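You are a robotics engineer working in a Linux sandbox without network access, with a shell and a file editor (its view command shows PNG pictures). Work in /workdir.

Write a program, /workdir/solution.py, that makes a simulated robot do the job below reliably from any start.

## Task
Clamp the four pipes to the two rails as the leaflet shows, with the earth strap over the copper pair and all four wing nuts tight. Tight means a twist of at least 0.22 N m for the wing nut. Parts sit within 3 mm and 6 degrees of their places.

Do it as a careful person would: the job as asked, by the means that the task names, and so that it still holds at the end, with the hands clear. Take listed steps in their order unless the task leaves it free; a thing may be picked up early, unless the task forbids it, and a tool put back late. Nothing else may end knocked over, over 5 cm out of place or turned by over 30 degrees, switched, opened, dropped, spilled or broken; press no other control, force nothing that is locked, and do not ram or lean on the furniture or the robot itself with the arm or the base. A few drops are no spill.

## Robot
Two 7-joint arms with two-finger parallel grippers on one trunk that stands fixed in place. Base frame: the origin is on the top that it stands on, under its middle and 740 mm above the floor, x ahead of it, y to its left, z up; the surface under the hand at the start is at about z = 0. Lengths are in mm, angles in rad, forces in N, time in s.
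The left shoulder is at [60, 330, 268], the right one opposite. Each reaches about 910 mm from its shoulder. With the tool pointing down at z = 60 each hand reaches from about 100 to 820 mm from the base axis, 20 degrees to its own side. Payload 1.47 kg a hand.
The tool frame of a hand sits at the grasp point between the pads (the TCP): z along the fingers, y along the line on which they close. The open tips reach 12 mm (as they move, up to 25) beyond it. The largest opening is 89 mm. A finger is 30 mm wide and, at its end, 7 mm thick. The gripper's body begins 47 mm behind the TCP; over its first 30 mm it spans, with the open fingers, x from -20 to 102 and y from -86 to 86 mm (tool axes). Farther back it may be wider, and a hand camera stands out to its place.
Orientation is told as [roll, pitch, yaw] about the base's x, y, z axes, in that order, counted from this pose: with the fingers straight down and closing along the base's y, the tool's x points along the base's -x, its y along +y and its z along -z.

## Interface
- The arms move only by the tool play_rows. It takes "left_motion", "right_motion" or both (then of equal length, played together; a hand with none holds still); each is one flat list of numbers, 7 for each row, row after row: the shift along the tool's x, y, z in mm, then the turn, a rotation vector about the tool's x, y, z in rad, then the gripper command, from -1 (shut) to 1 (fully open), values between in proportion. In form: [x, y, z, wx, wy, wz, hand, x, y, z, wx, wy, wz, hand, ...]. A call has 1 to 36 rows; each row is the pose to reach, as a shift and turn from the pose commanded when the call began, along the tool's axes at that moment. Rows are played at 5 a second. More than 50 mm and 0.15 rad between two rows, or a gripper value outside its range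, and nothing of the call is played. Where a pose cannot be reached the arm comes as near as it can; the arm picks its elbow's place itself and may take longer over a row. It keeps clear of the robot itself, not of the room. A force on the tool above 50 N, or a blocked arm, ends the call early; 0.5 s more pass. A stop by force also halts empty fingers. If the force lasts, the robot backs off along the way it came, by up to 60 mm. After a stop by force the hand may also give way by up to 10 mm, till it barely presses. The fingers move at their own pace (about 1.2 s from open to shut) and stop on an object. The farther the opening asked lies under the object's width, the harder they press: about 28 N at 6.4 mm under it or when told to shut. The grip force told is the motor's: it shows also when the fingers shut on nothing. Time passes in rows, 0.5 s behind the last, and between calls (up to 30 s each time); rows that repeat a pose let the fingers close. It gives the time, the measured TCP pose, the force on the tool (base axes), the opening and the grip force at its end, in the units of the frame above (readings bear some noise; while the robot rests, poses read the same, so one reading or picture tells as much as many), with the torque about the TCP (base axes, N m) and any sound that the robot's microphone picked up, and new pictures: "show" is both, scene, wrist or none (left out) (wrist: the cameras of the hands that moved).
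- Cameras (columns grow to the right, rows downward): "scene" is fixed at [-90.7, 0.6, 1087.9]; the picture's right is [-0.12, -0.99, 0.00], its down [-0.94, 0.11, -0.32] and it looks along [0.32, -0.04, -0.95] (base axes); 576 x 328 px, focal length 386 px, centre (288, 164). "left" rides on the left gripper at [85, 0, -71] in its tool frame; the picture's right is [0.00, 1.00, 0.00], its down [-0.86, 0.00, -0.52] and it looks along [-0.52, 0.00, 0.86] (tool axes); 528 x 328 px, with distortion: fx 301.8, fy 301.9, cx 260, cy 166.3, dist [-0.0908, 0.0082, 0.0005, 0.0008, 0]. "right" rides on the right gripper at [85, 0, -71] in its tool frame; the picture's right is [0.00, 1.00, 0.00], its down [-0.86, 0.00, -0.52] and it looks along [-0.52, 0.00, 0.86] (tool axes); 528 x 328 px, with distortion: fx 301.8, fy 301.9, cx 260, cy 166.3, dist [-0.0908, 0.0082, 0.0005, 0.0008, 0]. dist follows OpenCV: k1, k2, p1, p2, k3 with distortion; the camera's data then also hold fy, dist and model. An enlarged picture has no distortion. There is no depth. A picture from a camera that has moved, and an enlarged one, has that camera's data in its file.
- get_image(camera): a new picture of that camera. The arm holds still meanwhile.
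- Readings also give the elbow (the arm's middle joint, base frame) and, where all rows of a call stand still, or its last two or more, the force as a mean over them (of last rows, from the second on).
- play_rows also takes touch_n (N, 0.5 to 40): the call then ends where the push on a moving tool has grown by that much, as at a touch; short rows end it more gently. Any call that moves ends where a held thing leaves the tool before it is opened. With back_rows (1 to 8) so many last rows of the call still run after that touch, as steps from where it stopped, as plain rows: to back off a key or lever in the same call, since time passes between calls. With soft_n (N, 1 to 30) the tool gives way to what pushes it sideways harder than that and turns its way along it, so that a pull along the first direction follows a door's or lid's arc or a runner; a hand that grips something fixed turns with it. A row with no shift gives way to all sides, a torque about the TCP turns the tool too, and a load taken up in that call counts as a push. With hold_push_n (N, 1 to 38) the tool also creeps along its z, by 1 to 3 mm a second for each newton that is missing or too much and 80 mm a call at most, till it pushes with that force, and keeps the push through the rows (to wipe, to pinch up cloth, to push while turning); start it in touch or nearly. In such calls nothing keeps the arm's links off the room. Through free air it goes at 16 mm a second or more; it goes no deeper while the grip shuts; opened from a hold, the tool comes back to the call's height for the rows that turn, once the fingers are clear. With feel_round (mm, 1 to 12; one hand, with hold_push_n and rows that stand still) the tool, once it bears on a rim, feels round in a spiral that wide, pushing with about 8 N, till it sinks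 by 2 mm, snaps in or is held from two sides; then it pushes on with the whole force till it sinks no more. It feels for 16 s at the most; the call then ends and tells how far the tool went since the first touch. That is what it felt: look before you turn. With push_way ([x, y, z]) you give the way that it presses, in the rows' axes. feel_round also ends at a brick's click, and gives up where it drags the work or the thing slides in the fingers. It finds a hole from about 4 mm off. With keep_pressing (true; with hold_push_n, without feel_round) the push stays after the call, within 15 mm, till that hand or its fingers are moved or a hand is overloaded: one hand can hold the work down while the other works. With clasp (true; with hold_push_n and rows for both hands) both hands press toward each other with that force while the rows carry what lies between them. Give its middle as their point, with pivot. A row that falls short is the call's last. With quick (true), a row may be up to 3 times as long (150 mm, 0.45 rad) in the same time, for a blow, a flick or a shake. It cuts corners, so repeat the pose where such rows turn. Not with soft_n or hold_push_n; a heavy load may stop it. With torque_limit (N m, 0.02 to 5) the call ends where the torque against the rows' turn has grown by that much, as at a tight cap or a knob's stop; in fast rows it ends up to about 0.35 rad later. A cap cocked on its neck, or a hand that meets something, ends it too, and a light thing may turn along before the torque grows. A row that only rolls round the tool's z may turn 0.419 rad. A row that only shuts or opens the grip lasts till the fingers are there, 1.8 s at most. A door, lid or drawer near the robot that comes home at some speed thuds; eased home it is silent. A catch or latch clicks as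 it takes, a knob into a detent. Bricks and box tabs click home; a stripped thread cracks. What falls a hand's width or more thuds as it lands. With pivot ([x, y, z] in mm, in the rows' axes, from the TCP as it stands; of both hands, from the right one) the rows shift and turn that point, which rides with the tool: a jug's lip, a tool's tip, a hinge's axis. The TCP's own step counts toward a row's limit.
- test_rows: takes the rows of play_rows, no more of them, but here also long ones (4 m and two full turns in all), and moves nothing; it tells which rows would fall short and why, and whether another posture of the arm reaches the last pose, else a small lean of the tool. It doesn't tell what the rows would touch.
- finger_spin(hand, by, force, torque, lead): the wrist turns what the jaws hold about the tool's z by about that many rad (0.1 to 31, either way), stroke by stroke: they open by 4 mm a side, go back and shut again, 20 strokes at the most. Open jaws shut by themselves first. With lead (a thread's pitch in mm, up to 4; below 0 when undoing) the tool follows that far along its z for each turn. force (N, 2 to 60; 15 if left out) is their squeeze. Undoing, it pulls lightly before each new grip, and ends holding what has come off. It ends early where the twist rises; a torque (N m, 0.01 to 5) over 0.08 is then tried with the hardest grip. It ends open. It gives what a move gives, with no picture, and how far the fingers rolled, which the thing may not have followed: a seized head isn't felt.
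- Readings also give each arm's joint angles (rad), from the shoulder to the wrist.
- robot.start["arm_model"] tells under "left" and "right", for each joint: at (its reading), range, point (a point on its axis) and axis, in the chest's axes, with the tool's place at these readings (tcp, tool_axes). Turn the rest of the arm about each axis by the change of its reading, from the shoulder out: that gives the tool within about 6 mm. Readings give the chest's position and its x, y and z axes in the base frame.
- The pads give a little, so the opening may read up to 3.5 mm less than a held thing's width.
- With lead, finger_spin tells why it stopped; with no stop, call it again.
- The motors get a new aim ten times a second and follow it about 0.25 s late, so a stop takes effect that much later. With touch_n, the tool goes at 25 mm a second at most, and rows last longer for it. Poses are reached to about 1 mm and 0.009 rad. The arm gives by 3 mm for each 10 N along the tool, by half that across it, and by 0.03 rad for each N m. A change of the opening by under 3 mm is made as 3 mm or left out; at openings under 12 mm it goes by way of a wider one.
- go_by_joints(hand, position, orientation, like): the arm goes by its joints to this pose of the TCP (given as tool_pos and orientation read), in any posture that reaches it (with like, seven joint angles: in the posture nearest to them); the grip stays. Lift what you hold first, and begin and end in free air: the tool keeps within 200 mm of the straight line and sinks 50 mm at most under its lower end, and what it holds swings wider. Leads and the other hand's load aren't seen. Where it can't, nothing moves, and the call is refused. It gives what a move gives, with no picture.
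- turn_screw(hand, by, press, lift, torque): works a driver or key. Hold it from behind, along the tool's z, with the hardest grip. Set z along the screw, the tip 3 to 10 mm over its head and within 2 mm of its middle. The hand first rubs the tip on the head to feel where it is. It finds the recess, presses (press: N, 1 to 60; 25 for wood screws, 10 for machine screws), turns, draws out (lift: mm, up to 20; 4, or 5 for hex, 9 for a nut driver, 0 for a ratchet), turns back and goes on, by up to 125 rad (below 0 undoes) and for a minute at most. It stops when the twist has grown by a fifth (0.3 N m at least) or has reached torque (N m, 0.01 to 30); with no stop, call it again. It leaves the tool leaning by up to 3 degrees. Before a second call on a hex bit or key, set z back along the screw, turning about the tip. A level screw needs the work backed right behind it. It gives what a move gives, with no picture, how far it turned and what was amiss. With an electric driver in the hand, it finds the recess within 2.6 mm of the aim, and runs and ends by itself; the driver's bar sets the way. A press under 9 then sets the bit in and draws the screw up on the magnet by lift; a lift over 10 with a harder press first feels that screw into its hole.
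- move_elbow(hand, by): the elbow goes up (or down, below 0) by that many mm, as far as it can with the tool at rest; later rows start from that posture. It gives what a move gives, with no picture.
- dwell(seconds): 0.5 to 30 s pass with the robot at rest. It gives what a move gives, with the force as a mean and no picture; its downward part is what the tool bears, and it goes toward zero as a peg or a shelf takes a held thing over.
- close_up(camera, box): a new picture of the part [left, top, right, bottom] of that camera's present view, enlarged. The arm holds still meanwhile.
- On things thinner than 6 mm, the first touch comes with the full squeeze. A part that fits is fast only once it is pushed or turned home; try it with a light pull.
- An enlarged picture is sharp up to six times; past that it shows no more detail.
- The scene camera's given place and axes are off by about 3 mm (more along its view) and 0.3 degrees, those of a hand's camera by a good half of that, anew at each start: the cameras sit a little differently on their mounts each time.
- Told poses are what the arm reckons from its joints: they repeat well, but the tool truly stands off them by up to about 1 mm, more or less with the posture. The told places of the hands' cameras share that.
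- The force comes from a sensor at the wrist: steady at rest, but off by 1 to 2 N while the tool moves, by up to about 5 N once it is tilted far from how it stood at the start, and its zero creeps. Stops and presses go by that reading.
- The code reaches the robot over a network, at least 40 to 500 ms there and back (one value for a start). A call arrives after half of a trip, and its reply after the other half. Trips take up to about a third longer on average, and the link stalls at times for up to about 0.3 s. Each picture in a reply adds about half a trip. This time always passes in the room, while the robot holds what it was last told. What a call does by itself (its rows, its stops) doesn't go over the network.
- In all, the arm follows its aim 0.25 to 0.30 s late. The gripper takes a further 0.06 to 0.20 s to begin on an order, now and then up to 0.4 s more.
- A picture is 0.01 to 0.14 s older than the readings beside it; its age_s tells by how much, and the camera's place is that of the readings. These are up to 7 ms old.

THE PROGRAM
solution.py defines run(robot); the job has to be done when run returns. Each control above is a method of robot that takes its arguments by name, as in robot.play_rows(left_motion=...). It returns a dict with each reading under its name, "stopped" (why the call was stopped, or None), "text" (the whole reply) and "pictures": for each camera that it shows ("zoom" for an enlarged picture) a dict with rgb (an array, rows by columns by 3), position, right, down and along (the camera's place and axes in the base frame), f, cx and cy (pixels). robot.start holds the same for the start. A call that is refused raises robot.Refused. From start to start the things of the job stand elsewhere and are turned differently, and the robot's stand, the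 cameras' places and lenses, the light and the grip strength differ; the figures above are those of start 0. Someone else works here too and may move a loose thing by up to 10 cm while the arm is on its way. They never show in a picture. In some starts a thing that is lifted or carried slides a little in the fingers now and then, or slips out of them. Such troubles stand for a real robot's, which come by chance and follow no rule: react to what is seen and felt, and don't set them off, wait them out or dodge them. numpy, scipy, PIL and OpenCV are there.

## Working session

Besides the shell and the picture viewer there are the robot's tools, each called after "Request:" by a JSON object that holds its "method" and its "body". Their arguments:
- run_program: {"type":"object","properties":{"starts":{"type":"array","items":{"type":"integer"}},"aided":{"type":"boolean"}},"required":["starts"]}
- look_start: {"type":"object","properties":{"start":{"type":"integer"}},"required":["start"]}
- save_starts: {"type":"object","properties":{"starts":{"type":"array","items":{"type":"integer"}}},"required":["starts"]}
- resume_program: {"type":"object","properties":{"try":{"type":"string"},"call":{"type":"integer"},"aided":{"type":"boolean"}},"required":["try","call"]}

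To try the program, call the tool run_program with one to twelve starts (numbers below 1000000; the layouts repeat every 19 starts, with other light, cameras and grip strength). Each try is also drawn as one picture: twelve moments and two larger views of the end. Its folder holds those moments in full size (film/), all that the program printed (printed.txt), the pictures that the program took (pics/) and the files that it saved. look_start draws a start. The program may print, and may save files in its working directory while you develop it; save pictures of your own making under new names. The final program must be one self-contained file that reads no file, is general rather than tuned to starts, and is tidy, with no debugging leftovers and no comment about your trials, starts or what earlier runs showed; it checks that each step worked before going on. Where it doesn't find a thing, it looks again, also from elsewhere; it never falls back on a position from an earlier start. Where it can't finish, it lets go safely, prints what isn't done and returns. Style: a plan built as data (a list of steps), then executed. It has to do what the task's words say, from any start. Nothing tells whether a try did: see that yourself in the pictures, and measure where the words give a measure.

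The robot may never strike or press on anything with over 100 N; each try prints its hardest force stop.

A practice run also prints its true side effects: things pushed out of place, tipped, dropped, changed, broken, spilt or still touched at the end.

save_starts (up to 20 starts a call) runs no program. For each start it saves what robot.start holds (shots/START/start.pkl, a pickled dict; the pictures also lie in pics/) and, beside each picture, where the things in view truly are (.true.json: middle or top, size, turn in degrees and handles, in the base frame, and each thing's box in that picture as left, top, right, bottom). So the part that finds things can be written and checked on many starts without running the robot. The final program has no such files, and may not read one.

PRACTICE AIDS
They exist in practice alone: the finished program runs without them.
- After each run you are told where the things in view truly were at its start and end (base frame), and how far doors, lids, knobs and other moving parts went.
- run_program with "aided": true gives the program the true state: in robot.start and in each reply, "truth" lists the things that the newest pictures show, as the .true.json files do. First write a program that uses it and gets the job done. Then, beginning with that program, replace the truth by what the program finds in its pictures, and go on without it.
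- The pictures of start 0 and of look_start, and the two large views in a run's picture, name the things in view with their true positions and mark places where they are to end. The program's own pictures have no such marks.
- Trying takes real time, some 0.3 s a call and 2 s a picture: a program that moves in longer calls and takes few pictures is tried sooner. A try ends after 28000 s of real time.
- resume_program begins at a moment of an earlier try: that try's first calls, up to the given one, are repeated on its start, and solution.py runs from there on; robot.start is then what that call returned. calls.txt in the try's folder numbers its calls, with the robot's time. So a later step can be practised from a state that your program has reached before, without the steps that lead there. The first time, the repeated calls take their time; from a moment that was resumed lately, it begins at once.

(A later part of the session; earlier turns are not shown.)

```bash
cd /workdir; ls; wc -l src/*.py; cat dev/log.py; cat tmp/mk.sh
```

```text
dev
pics
runs
shots
solution.py
src
src_033
src_036
start0
tmp
    96 src/a_core.py
    78 src/b_kin.py
   183 src/c_arm.py
   224 src/d_shapes.py
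   151 src/e_vision.py
   250 src/f_find.py
   202 src/g_room.py
   250 src/h_grasp.py
   609 src/i_job.py
    98 src/j_plan.py
  2141 total


# ---- development instrumentation ----
import pickle, time as _time
np.set_printoptions(precision=1, suppress=True, linewidth=220)
_S = dict(clock=0, n=0, truth=[], last=None)
_print = print
_LOG = open('log.txt', 'w', buffering=1)
def L(*a): _print(f"[{_S['clock']:.0f}|{_S['n']}]", *a, file=_LOG)
def print(*a): L('PRINT', *a); (_print(str(a[0])[:90]) if str(a[0]).startswith('stopped') else None)
def P(T): return f"{T[:3,3]} b{heading(T):.0f} l{lean(T):.0f}"
def six(v): return np.r_[v[:3], np.degrees(v[3:])]
class Spy:
    def __init__(s, r): s.r = r; s.start = r.start; s.Refused = r.Refused
    def __getattr__(s, n):
        def f(**k):
            _S['n'] += 1
            try: d = getattr(s.r, n)(**k)
            except s.Refused as e:
                (L('   REFUSED', n, str(e)[:150]) if 'found no way' not in str(e) else None); raise
            _S['clock'] = d.get('clock', _S['clock']); _S['last'] = d
            if d.get('truth'):
                t = d['truth']; _S['truth'] = t.get('things', t) if isinstance(t, dict) else t
            ex = [l for l in d['text'].split('\n') if l and not l.startswith(('left_', 'right_', 'clock', 'chest'))]
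            if n == 'test_rows':
                if 'every row is' not in d['text']: L('   test', ' '.join(ex)[:300])
            elif n not in ('close_up', 'get_image'):
                side = k.get('hand') or ('left' if 'left_motion' in k else 'right')
                o = {a: b for a, b in k.items() if a in ('touch_n', 'hold_push_n', 'torque_limit', 'feel_round')}
                ex = [e.replace('the force on the tool changed by as much as was asked','touch').replace('stopped in row','st').split('; the ')[0][:100] for e in ex if 'joints allow' not in e and 'stops so far' not in e and 'arm so far' not in e]
                if any('leant' in e or 'blocked' in e for e in ex): L('PRINT LEANT:', ex[0], d[side+'_joint angles'])
                if o or ex or VERBOSE: L('   ', n[:4], side[0], o or '', np.array(d[side+'_tool_pos']), 'F', np.array(d[side+'_ft_force']), 'Tz', d[side+'_torque'][2], 'w', d[side+'_opening'], 'q7', d[side+'_joint angles'][6], ex or '')
            return d
        return f
VERBOSE = False
_pics = []
def _wrap(owner, name, before=None, after=None):
    g = owner[name] if isinstance(owner, dict) else getattr(owner, name)
    static = not isinstance(owner, dict) and isinstance(owner.__dict__[name], staticmethod)
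    def f(*a, **k):
        b = before(*a, **k) if before else None
        r = g(*a, **k)
        if after: after(r, b, *a, **k)
        return r
    if isinstance(owner, dict): owner[name] = f
    else: setattr(owner, name, staticmethod(f) if static else f)
def _true(kind, p):
    c = [t for t in _S['truth'] if t['name'].split()[0] == kind.name.split()[0] and t['name'].split()[-1] == kind.name.split()[-1]]
    if not c: return ''
    t = min(c, key=lambda t: np.linalg.norm(p-t['centre'])); return f"true {p-t['centre']} y{t['yaw']} t{t['tilt']}"
def _shot(r, b, arm, *a, **k):
    _S['pic'] = r; _pics.append(dict(n=_S['n'], side=arm.side, pic=_S['last']['pictures']['zoom'], opening=arm.opening, mount=arm.mount, load=arm.load and (arm.load.kind.name, arm.load.place)))
def _draw(tag, shape, place, others=()):
    p = _S['pic']; im = p.rgb.copy()
    for u, v in p.pixels(outline(p, shape, place, others)[0]): cv2.circle(im, (int(u*8), int(v*8)), 6, (255, 0, 255), -1, cv2.LINE_AA, 3)
    _pics[-1].update(tag=tag, place=place); cv2.imwrite(f"v{_S['n']:04d}_{tag}.jpg", im[:, :, ::-1])
_wrap(Arm, 'photo', after=_shot)
_wrap(Workplace, 'calibrate', after=lambda r, b, s, arm: L('cal', arm.side, six(between(np.eye(4), arm.mount)), P(s.plates[arm]) if arm in s.plates else None))
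_wrap(Workplace, 'survey', after=lambda r, b, s: L('survey', '; '.join(f"{p.kind.name} {p.middle[:2].round()} {p.quality:.2f}" for p in sorted(s.room.loose, key=lambda p: (p.kind.name, -p.quality)))))
def _ins(r, b, s, arm, part): L('inspect', part.kind.name, part.middle, 'moved', part.middle-b, f'q{part.quality:.2f} up{part.place[2,2]:.2f}', _true(part.kind, part.middle)); _draw('insp', part.kind.shape, part.place)
_wrap(Workplace, 'inspect', lambda s, arm, part: part.middle, _ins)
_wrap(Workplace, 'pick', lambda s, part, g: L('PICK', part.kind.name, g.arm.side, 'w', g.grip.width, P(g.tool), f'cost {g.cost:.1f}', 'direct' if g.direct else 'relay'))
_wrap(Workplace, 'push', lambda s, part, g: L('PUSH', part.kind.name, g.arm.side, part.middle, P(g.tool), 'by', g.push, f'cost {g.cost:.1f}'))
_wrap(globals(), 'slip_out', after=lambda r, b, arm, space: r and L('  SLIPPED OUT to', P(arm.aim)))
def _ml(r, b, arm): L('  load', six(between(b, arm.load.place)), f'borne {r:.2f} w{arm.opening}', _true(arm.load.kind, moved(arm.tool@arm.load.place, arm.load.kind.shape.middle))); _draw('load', arm.load.kind.shape, _S['pic'].tool@arm.load.place)
_wrap(Workplace, 'measure_load', lambda arm: arm.load.place, _ml)
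_wrap(Workplace, 'search', lambda s, kind, near: L('SEARCH', kind.name, near), lambda r, b, s, kind, near: L('found', '; '.join(f'{p.middle[:2].round()} q{p.quality:.2f} u{p.place[2,2]:.1f}' for p in s.room.loose if p.kind is kind and p.quality > 0.5)))
_wrap(Workplace, 'set_down', after=lambda r, b, s, arm, *a: L('SET DOWN', s.room.loose[-1].middle))
_wrap(Workplace, 'send', after=lambda r, b, s, arm, goal: r or L('  NO WAY', arm.side, P(goal), 'from', P(arm.aim), arm.joints.tolist()))
def _fit(r, b, pictures, shape, place, *a, **k):
    _S['fit'] = r
STUD_END = Shape([mark(circle(3.15, 0, 0, 0)), block((0, 1), span(1), (-30, -29), OTHER, False)], 1)
def _st(r, b, picture, tip): L('  stud', r[0]-tip, f'{r[1]:.2f}'); _draw('stud', STUD_END, shift(*r[0]))
_wrap(globals(), 'find_stud_end', after=_st)
_wrap(globals(), 'fit', after=_fit)
def _cf(r, b, place, arm, step, seat):
    p = place.room.mounted[-1]; L('  confirm', six(between(seat, p.place)), f"{_S['fit'][1]:.2f}", _true(p.kind, moved(seat, p.kind.shape.middle))); _draw('conf', p.kind.shape, p.place)
_wrap(globals(), 'confirm', lambda place, arm, step, seat: L(f'  seated {over_seat(arm, seat):.1f}', arm.force), _cf)
_wrap(globals(), 'lower', after=lambda r, b, arm, seat, h, **k: L('  lowered', f'over {over_seat(arm, seat):.1f} (from {h:.1f})', (arm.carried-seat)[:2,3]))
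def _fn(r, b, place, arm, nut, seat): L('  nut', six(between(seat, nut.place)), f"{_S['fit'][1]:.2f}", _true(NUT, nut.middle)); _draw('nut', NUT.shape, nut.place)
_wrap(globals(), 'find_nut', after=_fn)
import io, base64, zlib
def _named():
    d = {k: v for k, v in globals().items() if isinstance(v, (Kind, Shape))}
    d.update({k+'.shape': v.shape for k, v in d.items() if isinstance(v, Kind)})
    d.update({f'{k.name}.g{i}': g for k, gs in GRIPS.items() for i, g in enumerate(gs)})
    return d
def _save(r, b, place, step):
    names = {id(v): k for k, v in _named().items()}
    class Pk(pickle.Pickler):
        def persistent_id(s, o): return 'robot' if isinstance(o, Spy) else (o.__name__ if isinstance(o, type) and o.__name__ in globals() and globals()[o.__name__] is o and not o.__module__.startswith(('scipy', 'numpy')) else names.get(id(o)))
    place.done = getattr(place, 'done', len(place.room.mounted) - 1) + 1
    place.room.key = place.room.last_space = None
    f = io.BytesIO(); Pk(f).dump((place, _S['n']))
    open(f'state{place.done:02d}_{_S["n"]}.bin', 'wb').write(base64.b64encode(zlib.compress(f.getvalue())))
_wrap(globals(), 'carry_out', after=_save)
_wrap(Workplace, 'survey', after=lambda r, b, s: _save(r, b, s, None))
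def _resume(text, extra=0, count=99):
    global Workplace, make_plan
    mp, W = make_plan, Workplace
    def load(robot, kinds):
        names = {**globals(), **_named(), 'robot': robot, 'Workplace': W}
        class Un(pickle.Unpickler):
            def persistent_load(s, k): return names[k]
        place, _S['n'] = Un(io.BytesIO(zlib.decompress(base64.b64decode(text)))).load()
        W.survey = lambda s: None
        for a in place.arms: a.chain.clockwise = np.sign(a.chain.axes[6] @ a.chain.tool[:3, 2])
        for k in ('mishaps', 'losses', 'phantoms'): setattr(place, k, getattr(place, k, []))
        place.done += extra
        place.kinds = kinds; del _S['plan'][:place.done]; del _S['plan'][count:]
        globals()['Workplace'] = W
        return place
    def plan(): _S['plan'] = mp(); return _S['plan']
    Workplace, make_plan = load, plan
_run = run
def run(robot):
    try: _run(Spy(robot))
    finally:
        L('END cpu', _time.process_time()); _print('end', _S['clock'], _S['n'])
        if KEEP: pickle.dump(_pics, open('pics.pkl', 'wb'))
KEEP = True
#!/bin/bash
cd /workdir; for f in src/[a-z]_*.py; do python3 -c "import sys;print(open('$f').read().rstrip()+'\n\n')"; done | python3 -c "import sys;print(sys.stdin.read().rstrip())" > solution.py
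for f in "$@"; do cat dev/$f.py >> solution.py; done
python3 -c "compile(open('solution.py').read(),'s','exec')"; wc -l solution.py
```

```bash
cd /workdir; cat src/i_job.py
```

```text
# ---------------------------------------------------------------------------------------------
# Looking, fetching and putting down
# ---------------------------------------------------------------------------------------------

RELAY_COST, RELEASE, SECTOR, SPIN_OPENING = 4, 7, 210, 50
SLIDES = [*product((-4, 0, 4), (0, 4, 8), (-16, -8, 0, 8, 16)), *product(range(-24, 25, 4), (0,), (0,))]


class Workplace:
    """Both arms and what they know of the room."""

    def __init__(self, robot, kinds):
        self.arms = [Arm(robot, side) for side in ('left', 'right')]
        self.room = Room([arm.chain.shoulder for arm in self.arms])
        self.kinds, self.plates, self.mishaps, self.losses, self.phantoms = kinds, {}, [], [], []
        self.refused, self.detours = [], Counter()

    def wanted(self, kind):
        return self.kinds.count(kind) - sum(part.kind is kind for part in self.room.mounted)

    def user_of(self, step):
        """The arm that is best placed for the step's seat."""
        def drawbacks(arm):
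            unable = step.kind is not None and not self.seat_poses(arm, step, plain_hold(step.kind))
            return unable, abs(arm.radius(moved(self.plates[arm], step.seat[:3, 3])) - 450)
        return min(self.plates, key=drawbacks)

    def send(self, arm, goal, final=None):
        (posture,), (able,) = arm.chain.postures(goal, None if final is None else arm.chain.postures(final)[0])
        return able and travel(arm, self.room.space(), goal, posture)

    def park(self, arm):
        if distance(arm.aim, arm.parking) > 20:
            self.send(arm, arm.parking)

    def make_way(self, arm):
        for other in self.arms:
            if other is not arm:
                self.park(other)

    def move(self, arm, goal, final=None):
        """Take an arm through free air to a pose from which it can go on to the final one; tells whether it did."""
        self.make_way(arm)
        return self.send(arm, goal, final)

    def view(self, arm, target, reach, bearing=None, pitch=25):
        """Bring the camera to where it sees the target, as near to that bearing and pitch as it can get."""
        space, choices = self.room.space(), np.array(list(product(range(0, 360, 20), (30, 15, 0, -15))))
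        tools = np.array([viewpoint(target, turned, reach, tipped, above=8) for turned, tipped in choices])
        joints, able = space.reach(arm, tools, round(arm.opening), 16, 30)
        able &= space.in_sight((tools @ CAMERA)[:, :3, 3], target)
        costs = np.abs(choices[:, 1] - pitch) / 15 + strain(arm, joints, arm.opening) + (
            0.5 * np.abs(joints - arm.joints).sum(1) if bearing is None
            else np.abs((choices[:, 0] - bearing + 180) % 360 - 180) / 15)
        return any(self.move(arm, tools[i]) for i in [i for i in np.argsort(costs) if able[i]][:6])

    def sweep(self, depth):
        """Pictures of the whole table, taken along a line at this depth."""
        pictures = []
        for arm in self.arms[::-1]:
            shoulder = arm.chain.shoulder[1]
            for y in shoulder + np.sign(shoulder) * np.arange(-230, 571, 200):
                outward = 90 * np.sign(y - shoulder)
                if any(self.move(arm, viewpoint((depth, y, 0), b, 450, 21, 10)) for b in (outward, -outward)):
                    pictures += [arm.photo(box) for box in ((0, 0, 330, 215), (198, 0, 528, 215))]
        return pictures

    def survey(self):
        """Find the plate, the rack, the leaflet and the loose parts."""
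        for arm in self.arms:
            if arm.aim[2, 3] < 350:
                arm.go(raised(arm.aim, 350 - arm.aim[2, 3]))
        pictures = []
        for depth in (320, 400, 260):
            pictures += self.sweep(depth)
            table = TopView(pictures)
            (plate, _), (rack, _), (leaflet, _) = found = [
                find_fixture(pictures, shape, table.match(pattern, yaws)) for shape, pattern, yaws in (
                    (PLATE, PLATE_PATTERN, range(-90, 90, 5)), (RACK, RACK_PATTERN, range(-90, 90, 5)),
                    (LEAFLET_FRONT, LEAFLET_PATTERN, range(-45, 45, 3)))]
            if all(borne > least for (_, borne), least in zip(found, (0.55, 0.25, 0.35))):
                break
        else:
            raise Trouble("the plate, the rack and the leaflet didn't all show")
        self.room.fixtures += [(RACK, rack), (LEAFLET, leaflet), (PLATE, plate)]
        for picture in pictures:
            self.take_in(picture, set(self.kinds))
        self.room.clutter = TopView(pictures, self.room.things()).clutter(TALLEST)
        for arm in self.arms[::-1]:
            self.calibrate(arm)

    def calibrate(self, arm):
        """Measure the plate, and how the arm's camera sits, from four sides."""
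        plate, pictures = self.room.fixtures[-1][1], []
        middle = moved(plate, (0, 0, 30))
        if arm.radius(middle) > 760:
            return
        outward = np.degrees(np.arctan2(*(middle - arm.chain.shoulder)[1::-1]))
        for bearing, pitch, reach in ((-120, 10, 330), (-40, 25, 300), (40, 0, 330), (130, 15, 300)):
            if self.view(arm, middle, reach, outward + bearing, pitch):
                pictures.append(arm.photo((40, 0, 488, 278)))
        if len(pictures) < 3:
            return
        mount, plate, borne = calibrate(pictures, PLATE, plate)
        if borne > 0.6:
            plate = max((plate, plate @ turn('z', 180)),
                        key=lambda place: support([match_edges(picture, STUDS, place, 1) for picture in pictures]))
            arm.mount, self.plates[arm], self.room.fixtures[-1] = mount, plate, (PLATE, plate)

    def take_in(self, picture, kinds, every_rest=False):
        """Bring the list of loose parts up to date with a picture."""
        room = self.room
        settled = picture.shown(room.fixtures + [(part.kind.shape, part.place) for part in room.mounted])
        for seen in sorted(spot_parts(picture, kinds, settled, every_rest), key=lambda part: -part.quality):
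            rivals = [part for part in room.loose if np.linalg.norm(part.middle - seen.middle) < 18]
            if self.is_likely(seen) and seen.quality > max([DOUBTFUL] + [part.quality for part in rivals]):
                room.loose = [part for part in room.loose if part not in rivals] + [seen]

    def is_likely(self, seen):
        """Whether a sighting is neither of the robot, nor of the leaflet, nor of what was mistaken before."""
        on_robot = any(np.linalg.norm(seen.middle[:2] - foot[:2, 3]) < 62 for _, foot in self.room.fixtures[:3])
        x, y, _ = moved(inverse(self.room.fixtures[-2][1]), seen.middle)
        mistaken = seen.quality < 0.85 and any(
            part.kind is seen.kind and np.linalg.norm(part.middle - seen.middle) < 12 for part in self.phantoms)
        return not (on_robot or mistaken or (x > 0 and abs(y) < 215))

    def scan(self, kind, spot, bearing):
        """Look at a spot of the table; tells whether a part of this kind has turned up there."""
        def sure():
            return sum(part.kind is kind and part.quality > SURE for part in self.room.loose)
        spot = np.array([*spot[:2], min(40, self.room.space().ground(spot))])
        for arm in sorted(self.arms, key=lambda arm: abs(arm.radius(spot) - 350)):
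            if self.view(arm, spot, 330, bearing):
                picture, before = arm.photo((40, 0, 488, 278)), sure()
                self.room.loose = [part for part in self.room.loose if not vanished(picture, part)]
                before = min(before, sure())
                self.take_in(picture, {other for other in self.kinds if self.wanted(other)})
                if sure() <= before:
                    self.take_in(picture, {kind}, every_rest=True)
                return sure() > before
        return False

    def search(self, kind, near):
        """Look for a part of this kind: around where it may be, where one was lost before, and all over the table."""
        if any(self.scan(kind, near, bearing) for bearing in (None, 0, 120, 240)):
            return
        if sum(part.kind is kind and part.quality > SURE for part in self.room.loose) >= self.wanted(kind):
            return
        lost_at = [spot for other, spot in self.losses[::-1] if other is kind and spot is not near]
        spots = lattice((90, 550), span(600, self.room.fixtures[-1][1][1, 3]), (0, 0), 240)
        spots = sorted(spots, key=lambda spot: min(np.linalg.norm((spot - other)[:2]) for other in (near, *lost_at)))
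        views = [*product(lost_at[:2], (60, 180, 300)), *product(spots, [None])]
        if not any(self.scan(kind, *view) for view in views):
            self.phantoms.clear()

    def inspect(self, arm, part):
        """Measure a loose part from close by."""
        kind, shape = part.kind, part.kind.shape
        picture = arm.photo_of(moved(part.place, shape.corners), 18)
        others = picture.shown(self.room.things(without=part))

        def refit(place, slack):
            place, borne = fit([picture], shape, place, slack, 4, others=others)
            return Sighting(kind, place, borne * likeness(picture, shape, place, others))
        seen = refit(part.place, (4, 4, 0.3, 0.5, 0.5, 4))
        if seen.quality < 0.8 or kind is NUT:
            spot = moved(part.place, shape.middle if kind.anchor is None else kind.anchor)
            floor = max(0, moved(part.place, shape.corners)[:, 2].min())
            rival = sight(picture, kind, (*spot[:2], floor * (floor > 2)), 14, range(len(kind.rests)), others)
            seen = max(seen, refit(rival.place, (2, 2, 0.5, 3, 3, 2)), key=lambda option: option.quality)
        if seen.quality < SURE - 0.1 * (part.quality > SURE):
            self.room.loose.remove(part)
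            self.phantoms.append(part)
            raise Missing(f"the {kind.name} isn't where it was seen", kind, part.middle)
        part.place, part.quality = seen.place, max(seen.quality, SURE + 0.01)

    def is_refused(self, arm, tool):
        return any(by is arm and distance(tool, other) < 12 and angle_between(tool, other) < 7
                   for by, other in self.refused)

    def seat_poses(self, arm, step, load, headroom=0.5):
        """Tool poses at which the arm can mount what it holds, with their costs, the best first."""
        if arm not in self.plates:
            return []
        space, seat, grip = self.room.space(), self.plates[arm] @ step.seat, load.grip
        tools = np.array([seat @ turn('z', yaw) @ inverse(load.place) for yaw in step.yaws])
        joints, able = space.reach(arm, tools, grip.width + RELEASE, 0, headroom)
        able &= (lean(tools) < step.lean) & space.reach(arm, raised(tools, 75), grip.width, 6, 3, joints)[1]
        costs = strain(arm, joints, grip.opening) + lean(tools) / 15
        if step.kind is NUT:
            for angle in range(30, SECTOR + 1, 30):
                turned = joints + np.eye(7)[6] * arm.chain.clockwise * np.radians(angle)
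                able &= np.abs(turned[:, 6]) < arm.chain.limits[6, 1] - 0.05
                able &= space.fits_hand(tools @ turn('z', angle), SPIN_OPENING, 2, 0.5)
                costs = np.maximum(costs, strain(arm, turned, SPIN_OPENING))
        return sorted(((costs[i], tools[i]) for i in np.flatnonzero(able) if not self.is_refused(arm, tools[i])),
                      key=lambda option: option[0])

    def best_grasp(self, step, part):
        """The cheapest way on with this part: straight to the step's seat, by way of a free spot, or a push."""
        space = self.room.space(without=part)
        setback = 4 * sum(np.linalg.norm(spot - part.middle) < 25 for spot in self.mishaps)
        best = None
        for option in self.ranked(space, part, grasps(space, part)):
            if best and option.cost + setback >= best.cost:
                break
            load = Load(part.kind, option.held, option.grip)
            ways = [(RELAY_COST + 2 * self.detours['relay'] + cost, False)
                    for cost, _ in ways_down(load, option.tool @ option.held)[:1]]
            if step.accepts(load):
                ways += [(cost / 2, True) for cost, _ in self.seat_poses(option.arm, step, load)[:1]]
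            for cost, direct in ways:
                if not best or option.cost + setback + cost < best.cost:
                    best = replace(option, cost=option.cost + setback + cost, direct=direct)
        limit = best.cost - 2 * self.detours['push'] if best else np.inf
        options = self.ranked(space, part, pushes(space, self.arms, part)) if push_cost(part) < limit else []
        return options[0] if options and options[0].cost < limit else best

    def ranked(self, space, part, options):
        """The options that an arm can take, the cheapest first."""
        options = [option for arm in self.arms if arm.radius(part.middle) < 850
                   for option in within_reach(arm, space, part, options) if not self.is_refused(arm, option.tool)]
        for option in options:
            option.cost += 1.5 * (not self.is_looking(option, part))
        return sorted(options, key=lambda option: option.cost)

    @staticmethod
    def is_looking(grasp, part):
        look = look_pose(grasp.tool, part.kind.shape, part.place)
        return (distance(grasp.arm.aim, look) < 30 and angle_between(grasp.arm.aim, look) < 25
                and turned_over(grasp.arm.joints) == turned_over(grasp.posture))

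    def choose(self, step):
        """The part of the step's kind that is easiest to take."""
        for searched in (False, True):
            parts = sorted((part for part in self.room.loose if part.kind is step.kind), key=lambda part: -part.quality)
            plans = [(self.best_grasp(step, part), part, rank >= self.wanted(step.kind))
                     for rank, part in enumerate(parts) if rank < self.wanted(step.kind) or part.quality > SURE]
            plans = [(grasp.cost + 30 * (part.quality < SURE) + 40 * spare * (1 - part.quality), part)
                     for grasp, part, spare in plans if grasp]
            if plans:
                return min(plans, key=lambda plan: plan[0])[1]
            if not searched:
                self.refused.clear()
                self.search(step.kind, self.room.fixtures[-1][1][:3, 3])
        raise Trouble(f'no {step.kind.name} is to be had')

    def approach(self, step, part):
        """Bring a hand to where it sees the part and can go on to grasp it."""
        measured = False
        for _ in range(40):
            grasp = self.best_grasp(step, part)
            if grasp is None:
                break
            arm = grasp.arm
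            self.make_way(arm)
            if abs(arm.grip - grasp.grip.opening) > 1:
                arm.set_grip(grasp.grip.opening)
            if measured and self.is_looking(grasp, part):
                if arm.can(grasp.path):
                    return grasp
            elif arm.could(grasp.tool) and self.move(arm, look_pose(grasp.tool, part.kind.shape, part.place), grasp.tool):
                self.inspect(arm, part)
< truncated lines 264-291 >
...y)
        if stop and slid < 30:
            raise Trouble(f"the {part.kind.name} can't be pushed that way")

    def pick(self, part, grasp):
        arm, grip, tool = grasp.arm, grasp.grip, grasp.tool
        above = tool @ shift(z=-grip.bite - 30)
        on_floor = overlaps(tool[None], part, grip)[0] < 7 and part.kind is NUT
        arm.go(raised(tool, -4 * on_floor), 5, touch_n=2 if on_floor else 4)
        if arm.tool[2, 3] > tool[2, 3] + 3:
            arm.go(above)
            raise Trouble(f'the fingers met something on the way to the {part.kind.name}')
        if on_floor:
            arm.go(raised(arm.aim, 1.2))
        arm.set_grip(0)
        if not -3.6 < arm.opening - grip.width < 2.5 or arm.opening < 2:
            width = arm.opening
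            arm.set_grip(grip.opening)
            arm.go(above)
            raise Trouble(f'the fingers shut on {width:.0f} mm instead of {grip.width:.0f} mm')
        self.room.loose.remove(part)
        arm.load = Load(part.kind, shift(*-between(tool, arm.tool)[:3] * (1, 0, 1)) @ grasp.held, grip)
        arm.go(above, 15)
        self.lift_clear(arm)
        self.measure_load(arm)

    def lift_clear(self, arm):
        """Raise the hand until it and its load are free of the things below."""
        tools = np.array([raised(arm.aim, height) for height in range(0, 100, 10)])
        first = np.argmax(self.room.space().fits_hand(tools, round(arm.opening), 6, 10, arm.load))
        if first:
            arm.go(tools[first], 15)

    @staticmethod
    def measure_load(arm):
        """See how the load lies in the fingers, in which it may have slid or turned."""
        load, shape = arm.load, arm.load.kind.shape
        if load.kind in PIPES:
            return 1
        picture = arm.photo_of(moved(arm.tool @ load.place, shape.corners), 8)

        def refit(slide):
            place, borne = fit([picture], shape, picture.tool @ slide @ load.place, (2, 0.3, 1, 0.3, 2, 0.3), 2.5,
                               picture.tool[:3, :3])
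            return inverse(picture.tool) @ place, borne
        held, borne = refit(np.eye(4))
        if borne < 0.75:
            pads = shift(z=tip_length(load.grip.width) - 5)
            rival, better = max((refit(shift(x, 0, z) @ pads @ turn('y', tilt) @ inverse(pads))
                                 for x, z, tilt in SLIDES), key=lambda result: result[1])
            if better > borne + 0.1:
                held, borne = rival, better
        if borne > 0.45:
            load.place = held
        return borne

    @staticmethod
    def let_go(arm, spare):
        """Open the fingers and draw the hand off; gives the part as it was left."""
        load, arm.load = arm.load, None
        part = Sighting(load.kind, arm.tool @ load.place, 0.9)
        arm.set_grip(min(FULL_OPENING, arm.opening + spare))
        arm.go(raised(arm.aim, 50), 25)
        return part

    def set_down(self, arm, user):
        """Put the load on a free spot of the table, for the user arm to take it from there."""
        load = arm.load
        ways = [tool for _, tool in ways_down(load, arm.aim @ load.place)]
        ways.append(set_down_pose(load, downward((0, 0, 0), 0) @ pose(axes=load.place[:3, :3])))
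        for tool in (tool for way in ways for tool in set_down_poses(arm, self.room.space(), way, user)[:4]):
            if not (self.move(arm, raised(tool, 45), tool) and arm.can(arm.line(tool))):
                continue
            arm.go(raised(tool, 35))
            arm.go(raised(tool, -8), 3, touch_n=3)
            if arm.tool[2, 3] < tool[2, 3] + 8:
                part = self.let_go(arm, 16)
                part.place = settled(part.kind, part.place)
                self.room.loose.append(part)
                return
            arm.go(raised(tool, 60))
        raise Trouble(f'there is no room to put the {arm.load.kind.name} down')

    def withdraw(self, arm):
        """Put down what the hand still holds, and take it clear of the work."""
        with suppress(Trouble):
            if arm.load:
                self.lift_clear(arm)
                self.set_down(arm, arm)
        with suppress(Trouble):
            if arm.load:
                arm.go(raised(arm.aim, -arm.aim[2, 3]), 5, touch_n=3)
                self.let_go(arm, 16)
            self.park(arm)


# ---------------------------------------------------------------------------------------------
# Mounting
# ---------------------------------------------------------------------------------------------

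THREAD_PITCH, THREAD_START, TIGHT = 1.25, 5, 0.36


def rolled(tool, angle, step, sinking=0.0):
    """Poses that turn the tool clockwise in steps of so many degrees, and go down by so much for each turn."""
    angles = np.linspace(0, angle, int(np.ceil(abs(angle) / step)) + 1)[1:]
    return [tool @ shift(z=sinking * a / 360) @ turn('z', a) for a in angles]


def hemmed_in(place, part):
    """Whether a loose part lies so near the plate that the pipes, once they are on, leave no room for the fingers."""
    corners = moved(inverse(place.room.fixtures[-1][1]) @ part.place, part.kind.shape.corners)
    gap = np.linalg.norm(np.maximum(0, np.abs(corners[:, :2]) - 100), axis=1).min()
    lying_nut = part.kind is NUT and part.place[2, 2] < 0.5
    return part.kind not in PIPES and part.quality > SURE and gap < (55 if lying_nut else 25)


def make_room(place, step):
    """Move the parts that the pipes would hem in to free spots."""
    for _ in range(12):
        options = [(place.best_grasp(step, part), part) for part in place.room.loose if hemmed_in(place, part)]
        options = [(grasp.cost, part) for grasp, part in options if grasp]
        if not options:
            return
        arm = place.take(step, min(options, key=lambda option: option[0])[1]).arm
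        if arm.load:
            place.set_down(arm, place.user_of(step))


def come_over(place, arm, step, tool, height):
    """Bring the hand to this height over a pose from which it can do the step; tells whether it got there."""
    if arm.could(tool) and place.move(arm, raised(tool, height), tool):
        turning = rolled(tool, SECTOR, 20) if step.kind is NUT else []
        if arm.can(arm.line(tool) + turning):
            return True
    place.refused.append((arm, tool))
    return False


def hover(place, arm, step, height):
    """Bring the load to this height over its seat; gives the seat, turned as the load is."""
    for _, tool in place.seat_poses(arm, step, arm.load, headroom=-2.5)[:8]:
        if come_over(place, arm, step, tool, height):
            return tool @ arm.load.place
    place.refused += [(arm, place.plates[arm] @ step.seat @ turn('z', yaw) @ inverse(arm.load.place)) for yaw in step.yaws]
    raise Trouble(f"the {arm.side} hand doesn't get to the seat")


def sight_studs(place, arm, step, seat):
    """The seat, moved to where the camera sees the studs from both sides of the load."""
    tips, tool = moved(place.plates[arm], step.studs), seat @ inverse(arm.load.place)
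    above = raised(tool, step.entry + 25)
    shifts = []
    for tip, side in zip(tips[[0, -1]], (1, -1)):
        eye = (above @ CAMERA)[:3, 3]
        ray = tool[:3, :3] @ (-0.17, 0.22 * side, 1)
        view = shift(*(tip - ray * (tip[2] - eye[2]) / ray[2] - eye)) @ above
        if place.room.space().fits_hand(view, arm.load.grip.width, 6, 6, arm.load) and arm.can(arm.line(view)):
            arm.go(view)
            found, shown = find_stud_end(arm.photo_of(tip[None], 12), tip)
            if shown > 0.45:
                shifts.append(found - tip)
    return shift(*np.mean(shifts, 0)) @ seat if shifts else seat


def over_seat(arm, seat):
    return arm.carried[2, 3] - seat[2, 3]


def lower(arm, seat, height, to=-3, step=4):
    """Come over the seat at this height, and go on down until the load touches something."""
    tool = seat @ inverse(arm.load.place)
    arm.play(arm.line(raised(tool, height + 14)) + [raised(tool, height + h) for h in (7, 2, 0, 0)])
    arm.go(raised(tool, to), step, touch_n=4)


def check_hold(place, arm, seat):
    """Make sure that the load still lies in the fingers as it did."""
    place.measure_load(arm)
    error = between(seat, arm.carried)
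    if np.linalg.norm(error[:2]) > 2.5 or np.degrees(np.linalg.norm(error[3:])) > 3:
        raise Trouble(f'the {arm.load.kind.name} has shifted in the fingers')


def slip_on(place, arm, step):
    """Slip a saddle, a top or the strap over its studs."""
    seat = sight_studs(place, arm, step, hover(place, arm, step, step.entry + 40))
    place.measure_load(arm)
    lower(arm, seat, step.entry + 4)
    if over_seat(arm, seat) > 1.5:
        arm.go(raised(arm.aim, -over_seat(arm, seat) - 3), 3, touch_n=6)
    for push in (6, 12):
        if over_seat(arm, seat) > 1.5:
            check_hold(place, arm, seat)
        if over_seat(arm, seat) > 1.5:
            arm.press([arm.aim] * 3, push, feel_round=4)
    if over_seat(arm, seat) > 2.5:
        raise Trouble(f'the {step.kind.name} stays {over_seat(arm, seat):.0f} mm over its seat')
    confirm(place, arm, step, seat)


def lay_in(place, arm, step):
    """Lay a pipe in the grooves of its saddles."""
    seat = hover(place, arm, step, 75)
    lower(arm, seat, 38, to=-4)
    for push in (6, 9):
        if over_seat(arm, seat) > 1.5:
            arm.go(raised(arm.aim, -over_seat(arm, seat) - 3), 4, touch_n=push)
    if over_seat(arm, seat) > 15:
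        raise Trouble(f'the {step.kind.name} stays {over_seat(arm, seat):.0f} mm over its seat')
    confirm(place, arm, step, seat)


def confirm(place, arm, step, seat):
    """Let go, and see whether the part sits."""
    shape, part = step.kind.shape, place.let_go(arm, RELEASE)
    place.room.loose.append(part)
    look = look_pose(arm.aim, shape, seat)
    if arm.can(arm.line(look)):
        arm.go(look)
    picture = arm.photo_of(moved(seat, shape.corners), 8)
    others = picture.shown(place.room.things(without=part))
    starts, slack = [seat, part.place], (2, 2, 1, 0.5, 0.5, 2)
    if step.kind in PIPES:
        starts, slack = [seat @ shift(x) for x in (0, -5, 5, -10, 10)], (3, 0.3, 0.05, 0.01, 0.01, 0.3)
    part.place, borne = max((fit([picture], shape, start, slack, 3, seat[:3, :3], others) for start in starts),
                            key=lambda result: result[1])
    error = between(seat, part.place)
    if borne < 0.45 or np.linalg.norm(error[:3]) > 2.7 or np.degrees(np.linalg.norm(error[4:])) > 4.5:
        raise Trouble(f"the {step.kind.name} doesn't sit right")
    place.room.loose.remove(part)
    place.room.mounted.append(part)


def start_nut(place, arm, step):
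    """Set a wing nut on its stud, and turn it until the thread holds it against a pull."""
    seat = sight_studs(place, arm, step, hover(place, arm, step, step.entry + 40))
    place.measure_load(arm)
    lower(arm, seat, step.entry + 4, to=step.entry - THREAD_START - 3, step=1.5)
    if over_seat(arm, seat) > step.entry - THREAD_START + 1.5:
        check_hold(place, arm, seat)
        arm.press([arm.aim] * 3, 5, feel_round=3)
    axis = shift(*arm.carried[:2, 3])
    arm.press([axis @ turn('z', -angle) @ inverse(axis) @ arm.aim for angle in range(8, 121, 8)], 4)
    height = over_seat(arm, seat)
    if height > step.entry - 2 or not (arm.go(raised(arm.aim, 6), 0.7, touch_n=6) or over_seat(arm, seat) < height + 3):
        raise Trouble("the wing nut doesn't catch the thread")
    place.room.mounted.append(place.let_go(arm, 20))


def find_nut(place, arm, nut, seat):
    """Measure how far a nut on its stud is turned and how high it stands."""
    picture = arm.photo_of(moved(seat, NUT.shape.corners), 14)
    others = picture.shown(place.room.things(without=nut))
    starts = search(picture, NUT.shape, [raised(seat @ turn('z', yaw), height) for yaw in range(0, 180, 6)
                                         for height in np.arange(0, 9.1, 1.5)], 0, 3)
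    found, borne = max((fit([picture], NUT.shape, start, (0.05, 1, 2, 0.1, 0.1, 5), 2.5, seat[:3, :3], others)
                        for start in starts), key=lambda result: result[1])
    if borne < 0.55:
        raise Trouble("the wing nut doesn't show on its stud")
    nut.place = found


def grip_wings(arm, path):
    """Follow the path with open fingers, and shut them on the wings."""
    if arm.play(path + path[-1:] * 2, [SPIN_OPENING] * (len(path) + 1) + [0]) or not 2 < arm.opening < 6.5:
        raise Trouble("the fingers don't get hold of the wings")


def turn_down(arm, first, height, idle):
    """Turn a nut that stands so far over its seat until it is tight, by strokes that begin near the pose first."""
    def room():
        return SECTOR + 20 - (heading(first) - heading(arm.aim) + 20) % 360

    for _ in range(24):
        angle = room()
        path = rolled(arm.aim, angle, 20 if height > 2.5 else 8, THREAD_PITCH * (arm.aim[2, 3] > first[2, 3] + 0.6))
        if arm.play(path + path[-1:] * 2, torque_limit=0.15):
            for _ in range(int(room() / 2.5) + 1):
                arm.play(rolled(arm.aim, 2.5, 2.5) * 2)
                if arm.torque[2] - idle > TIGHT:
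                    return
        height -= THREAD_PITCH * angle / 360
        centred = shift(*np.clip(arm.force[:2] / 13, -1, 1)) @ arm.aim
        grip_wings(arm, [centred, *rolled(centred, -180, 23)])
    raise Trouble("the wing nut doesn't get tight")


def tighten(place, step):
    """Turn a wing nut down its stud until it is tight."""
    seat = place.room.fixtures[-1][1] @ step.seat
    nut = min((part for part in place.room.mounted if part.kind is NUT), key=lambda part: distance(part.place, seat))
    grasp = Load(NUT, inverse(downward((0, 0, step.entry + 2.5 + tip_length(4)), 0)), WING_FLATS)
    place.room.mounted.remove(nut)
    options = [(cost + 2 * (distance(arm.aim, tool) > 150), arm, tool)
               for arm in place.arms for cost, tool in place.seat_poses(arm, step, grasp)]
    place.room.mounted.append(nut)
    for _, arm, first in sorted(options, key=lambda option: option[0]):
        if come_over(place, arm, step, first, 35):
            break
    else:
        raise Trouble('no hand gets at the wing nut')
    place.refused.append((arm, first))
    seat = first @ grasp.place
    arm.set_grip(SPIN_OPENING + 10)
    find_nut(place, arm, nut, seat)
    height, idle = nut.place[2, 3] - seat[2, 3], arm.torque[2]
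    tool = shift(*(nut.place - seat)[:2, 3], max(0, height - 2)) @ first
    try:
        if arm.go(tool, 5, touch_n=4):
            raise Trouble('the fingers met something on the way to the wings')
        grip_wings(arm, [tool, *rolled(tool, (heading(seat) - heading(nut.place) + 10) % 180 - 10, 23)])
        turn_down(arm, first, height, idle)
    finally:
        arm.set_grip(SPIN_OPENING + 10)
        arm.go(raised(arm.aim, 35), 25)
    find_nut(place, arm, nut, pose(seat[:3, 3], arm.aim[:3, :3]) @ LEVEL)
    if nut.place[2, 3] > seat[2, 3] + 3:
        raise Trouble('the wing nut binds before it is down')
```

```bash
cd /workdir; sed -n 258,295p src/i_job.py; cat src/j_plan.py; sed -i "s/after=lambda r, b, s, arm, goal: r or L/after=lambda r, b, s, arm, goal, *a: r or L/" dev/log.py; tmp/mk.sh log
```

```text
                arm.set_grip(grasp.grip.opening)
            if measured and self.is_looking(grasp, part):
                if arm.can(grasp.path):
                    return grasp
            elif arm.could(grasp.tool) and self.move(arm, look_pose(grasp.tool, part.kind.shape, part.place), grasp.tool):
                self.inspect(arm, part)
                measured = True
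                continue
            self.refused.append((arm, grasp.tool))
        raise Trouble(f'no hand gets at the {part.kind.name}')

    def take(self, step, part):
        """Pick the part up, or push it to where that can be done; gives the grasp."""
        grasp = self.approach(step, part)
        try:
            if grasp.arm.go(grasp.before):
                raise Trouble(f"the hand doesn't get down to the {part.kind.name}")
            (self.push if grasp.held is None else self.pick)(part, grasp)
        except Trouble:
            self.refused.append((grasp.arm, grasp.tool))
            self.mishaps.append(part.middle)
            raise
        return grasp

    def push(self, part, grasp):
        arm, tool, way = grasp.arm, grasp.tool, unit(grasp.push)
        stop = arm.go(tool, 5, touch_n=3) or arm.go(shift(*grasp.push) @ tool, 5, touch_n=12)
        self.detours['push'] += 1
        slid = max(0, (arm.tool - tool)[:3, 3] @ way)
        behind = shift(*-min(slid, 4) * way) @ raised(arm.aim, 2)
        arm.play([behind, behind @ shift(z=-20), behind @ shift(z=-45)])
        arm.set_grip(SPIN_OPENING)
        self.room.loose.remove(part)
        self.search(part.kind, part.middle + 0.7 * slid * way)
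        if stop and slid < 30:
            raise Trouble(f"the {part.kind.name} can't be pushed that way")

    def pick(self, part, grasp):
# ---------------------------------------------------------------------------------------------
# The plan
# ---------------------------------------------------------------------------------------------

ATTEMPTS = 20


@dataclass
class Step:
    """A part to mount, with its seat and the tips of its studs in the plate's axes."""
    name: str
    kind: Kind
    work: callable
    seat: np.ndarray
    studs: tuple = ()
    yaws: tuple = (0, 180)
    lean: float = 22
    fetch: bool = True

    @property
    def entry(self):
        """How far over its seat the part meets the studs."""
        return self.studs[0][2] - self.seat[2, 3]

    def accepts(self, load):
        """Whether a part that is held this way can be mounted."""
        upright = lean(self.seat @ inverse(load.place)) < self.lean
        return load.kind is self.kind and upright and (load.kind is not NUT or load.grip is WING_FLATS)


def make_plan():
    """The steps in the leaflet's order."""
    saddles, pipes, tops, straps, nuts = [], [], [], [], []
    for saddle, top, (y, tip), offset, pair in ((SMALL_SADDLE, SMALL_TOP, SMALL_STUD, 21, (HOT_PIPE, COLD_PIPE)),
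                                                (LARGE_SADDLE, LARGE_TOP, LARGE_STUD, 26, (WASTE_PIPE, WASTE_PIPE))):
        axis = RAIL_TOP - KEY_DEPTH + saddle.shape.high[2] + 0.7
        face = axis + 0.7 + top.shape.high[2]
        studs = [(x, y, tip) for x in RAILS]
        for pipe, side, where in zip(pair, (1, -1), ('left', 'right')):
            pipes.append(Step(f'{pipe.name} in the {where} grooves', pipe, lay_in, shift(0, y + side * offset, axis)))
        if saddle is SMALL_SADDLE:
            straps.append(Step('earth strap over the copper pair', STRAP, slip_on, shift(0, y, face), studs))
            face += STRAP_THICKNESS
        for x, stud, rail in zip(RAILS, studs, ('near', 'far')):
            across = shift(x, y) @ turn('z', 90)
            saddles.append(Step(f'{saddle.name} on the {rail} rail', saddle, slip_on,
                                raised(across, RAIL_TOP - KEY_DEPTH), [stud]))
            tops.append(Step(f'{top.name} on the {rail} rail', top, slip_on, raised(across, axis + 0.7), [stud]))
            nuts.append(Step(f'wing nut on the {rail} {top.name}', NUT, start_nut, shift(x, y, face), [stud],
                             yaws=range(0, 360, 15), lean=4))
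            nuts.append(replace(nuts[-1], name=f'{nuts[-1].name} tight', work=tighten, fetch=False))
    room = Step('room beside the plate', None, make_room, shift(), fetch=False)
    return [*saddles, room, *pipes, *tops, *straps, *nuts]


def carry_out(place, step):
    """Do one step; after trouble look again and try anew."""
    place.refused, place.detours, missing, mountings = [], Counter(), None, 0
    for _ in range(ATTEMPTS):
        try:
            if missing:
                lost, missing = missing, None
                place.losses.append((lost.kind, lost.near))
                place.search(lost.kind, lost.near)
            arm = next((arm for arm in place.arms if arm.load), None)
            if arm:
                place.lift_clear(arm)
            elif not step.fetch:
                return step.work(place, step)
            else:
                grasp = place.take(step, place.choose(step))
                arm, mountings = grasp.arm, 3 * grasp.direct
            if mountings:
                mountings -= 1
                return step.work(place, arm, step)
            if arm.load:
                place.set_down(arm, place.user_of(step))
                place.detours['relay'] += 1
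        except Trouble as trouble:
            print(f'{step.name}: {trouble}')
            missing = trouble if isinstance(trouble, Missing) else None
    if step.kind:
        raise Trouble(f'gave up after {ATTEMPTS} attempts')


def run(robot):
    plan = make_plan()
    place = Workplace(robot, [step.kind for step in plan if step.fetch])
    try:
        place.survey()
        while plan:
            carry_out(place, plan[0])
            print('done:', plan.pop(0).name)
    except Trouble as trouble:
        print(f'stopped: {trouble}')
        print('not done:', '; '.join(step.name for step in plan))
    for arm in place.arms:
        place.withdraw(arm)
2270 solution.py
```

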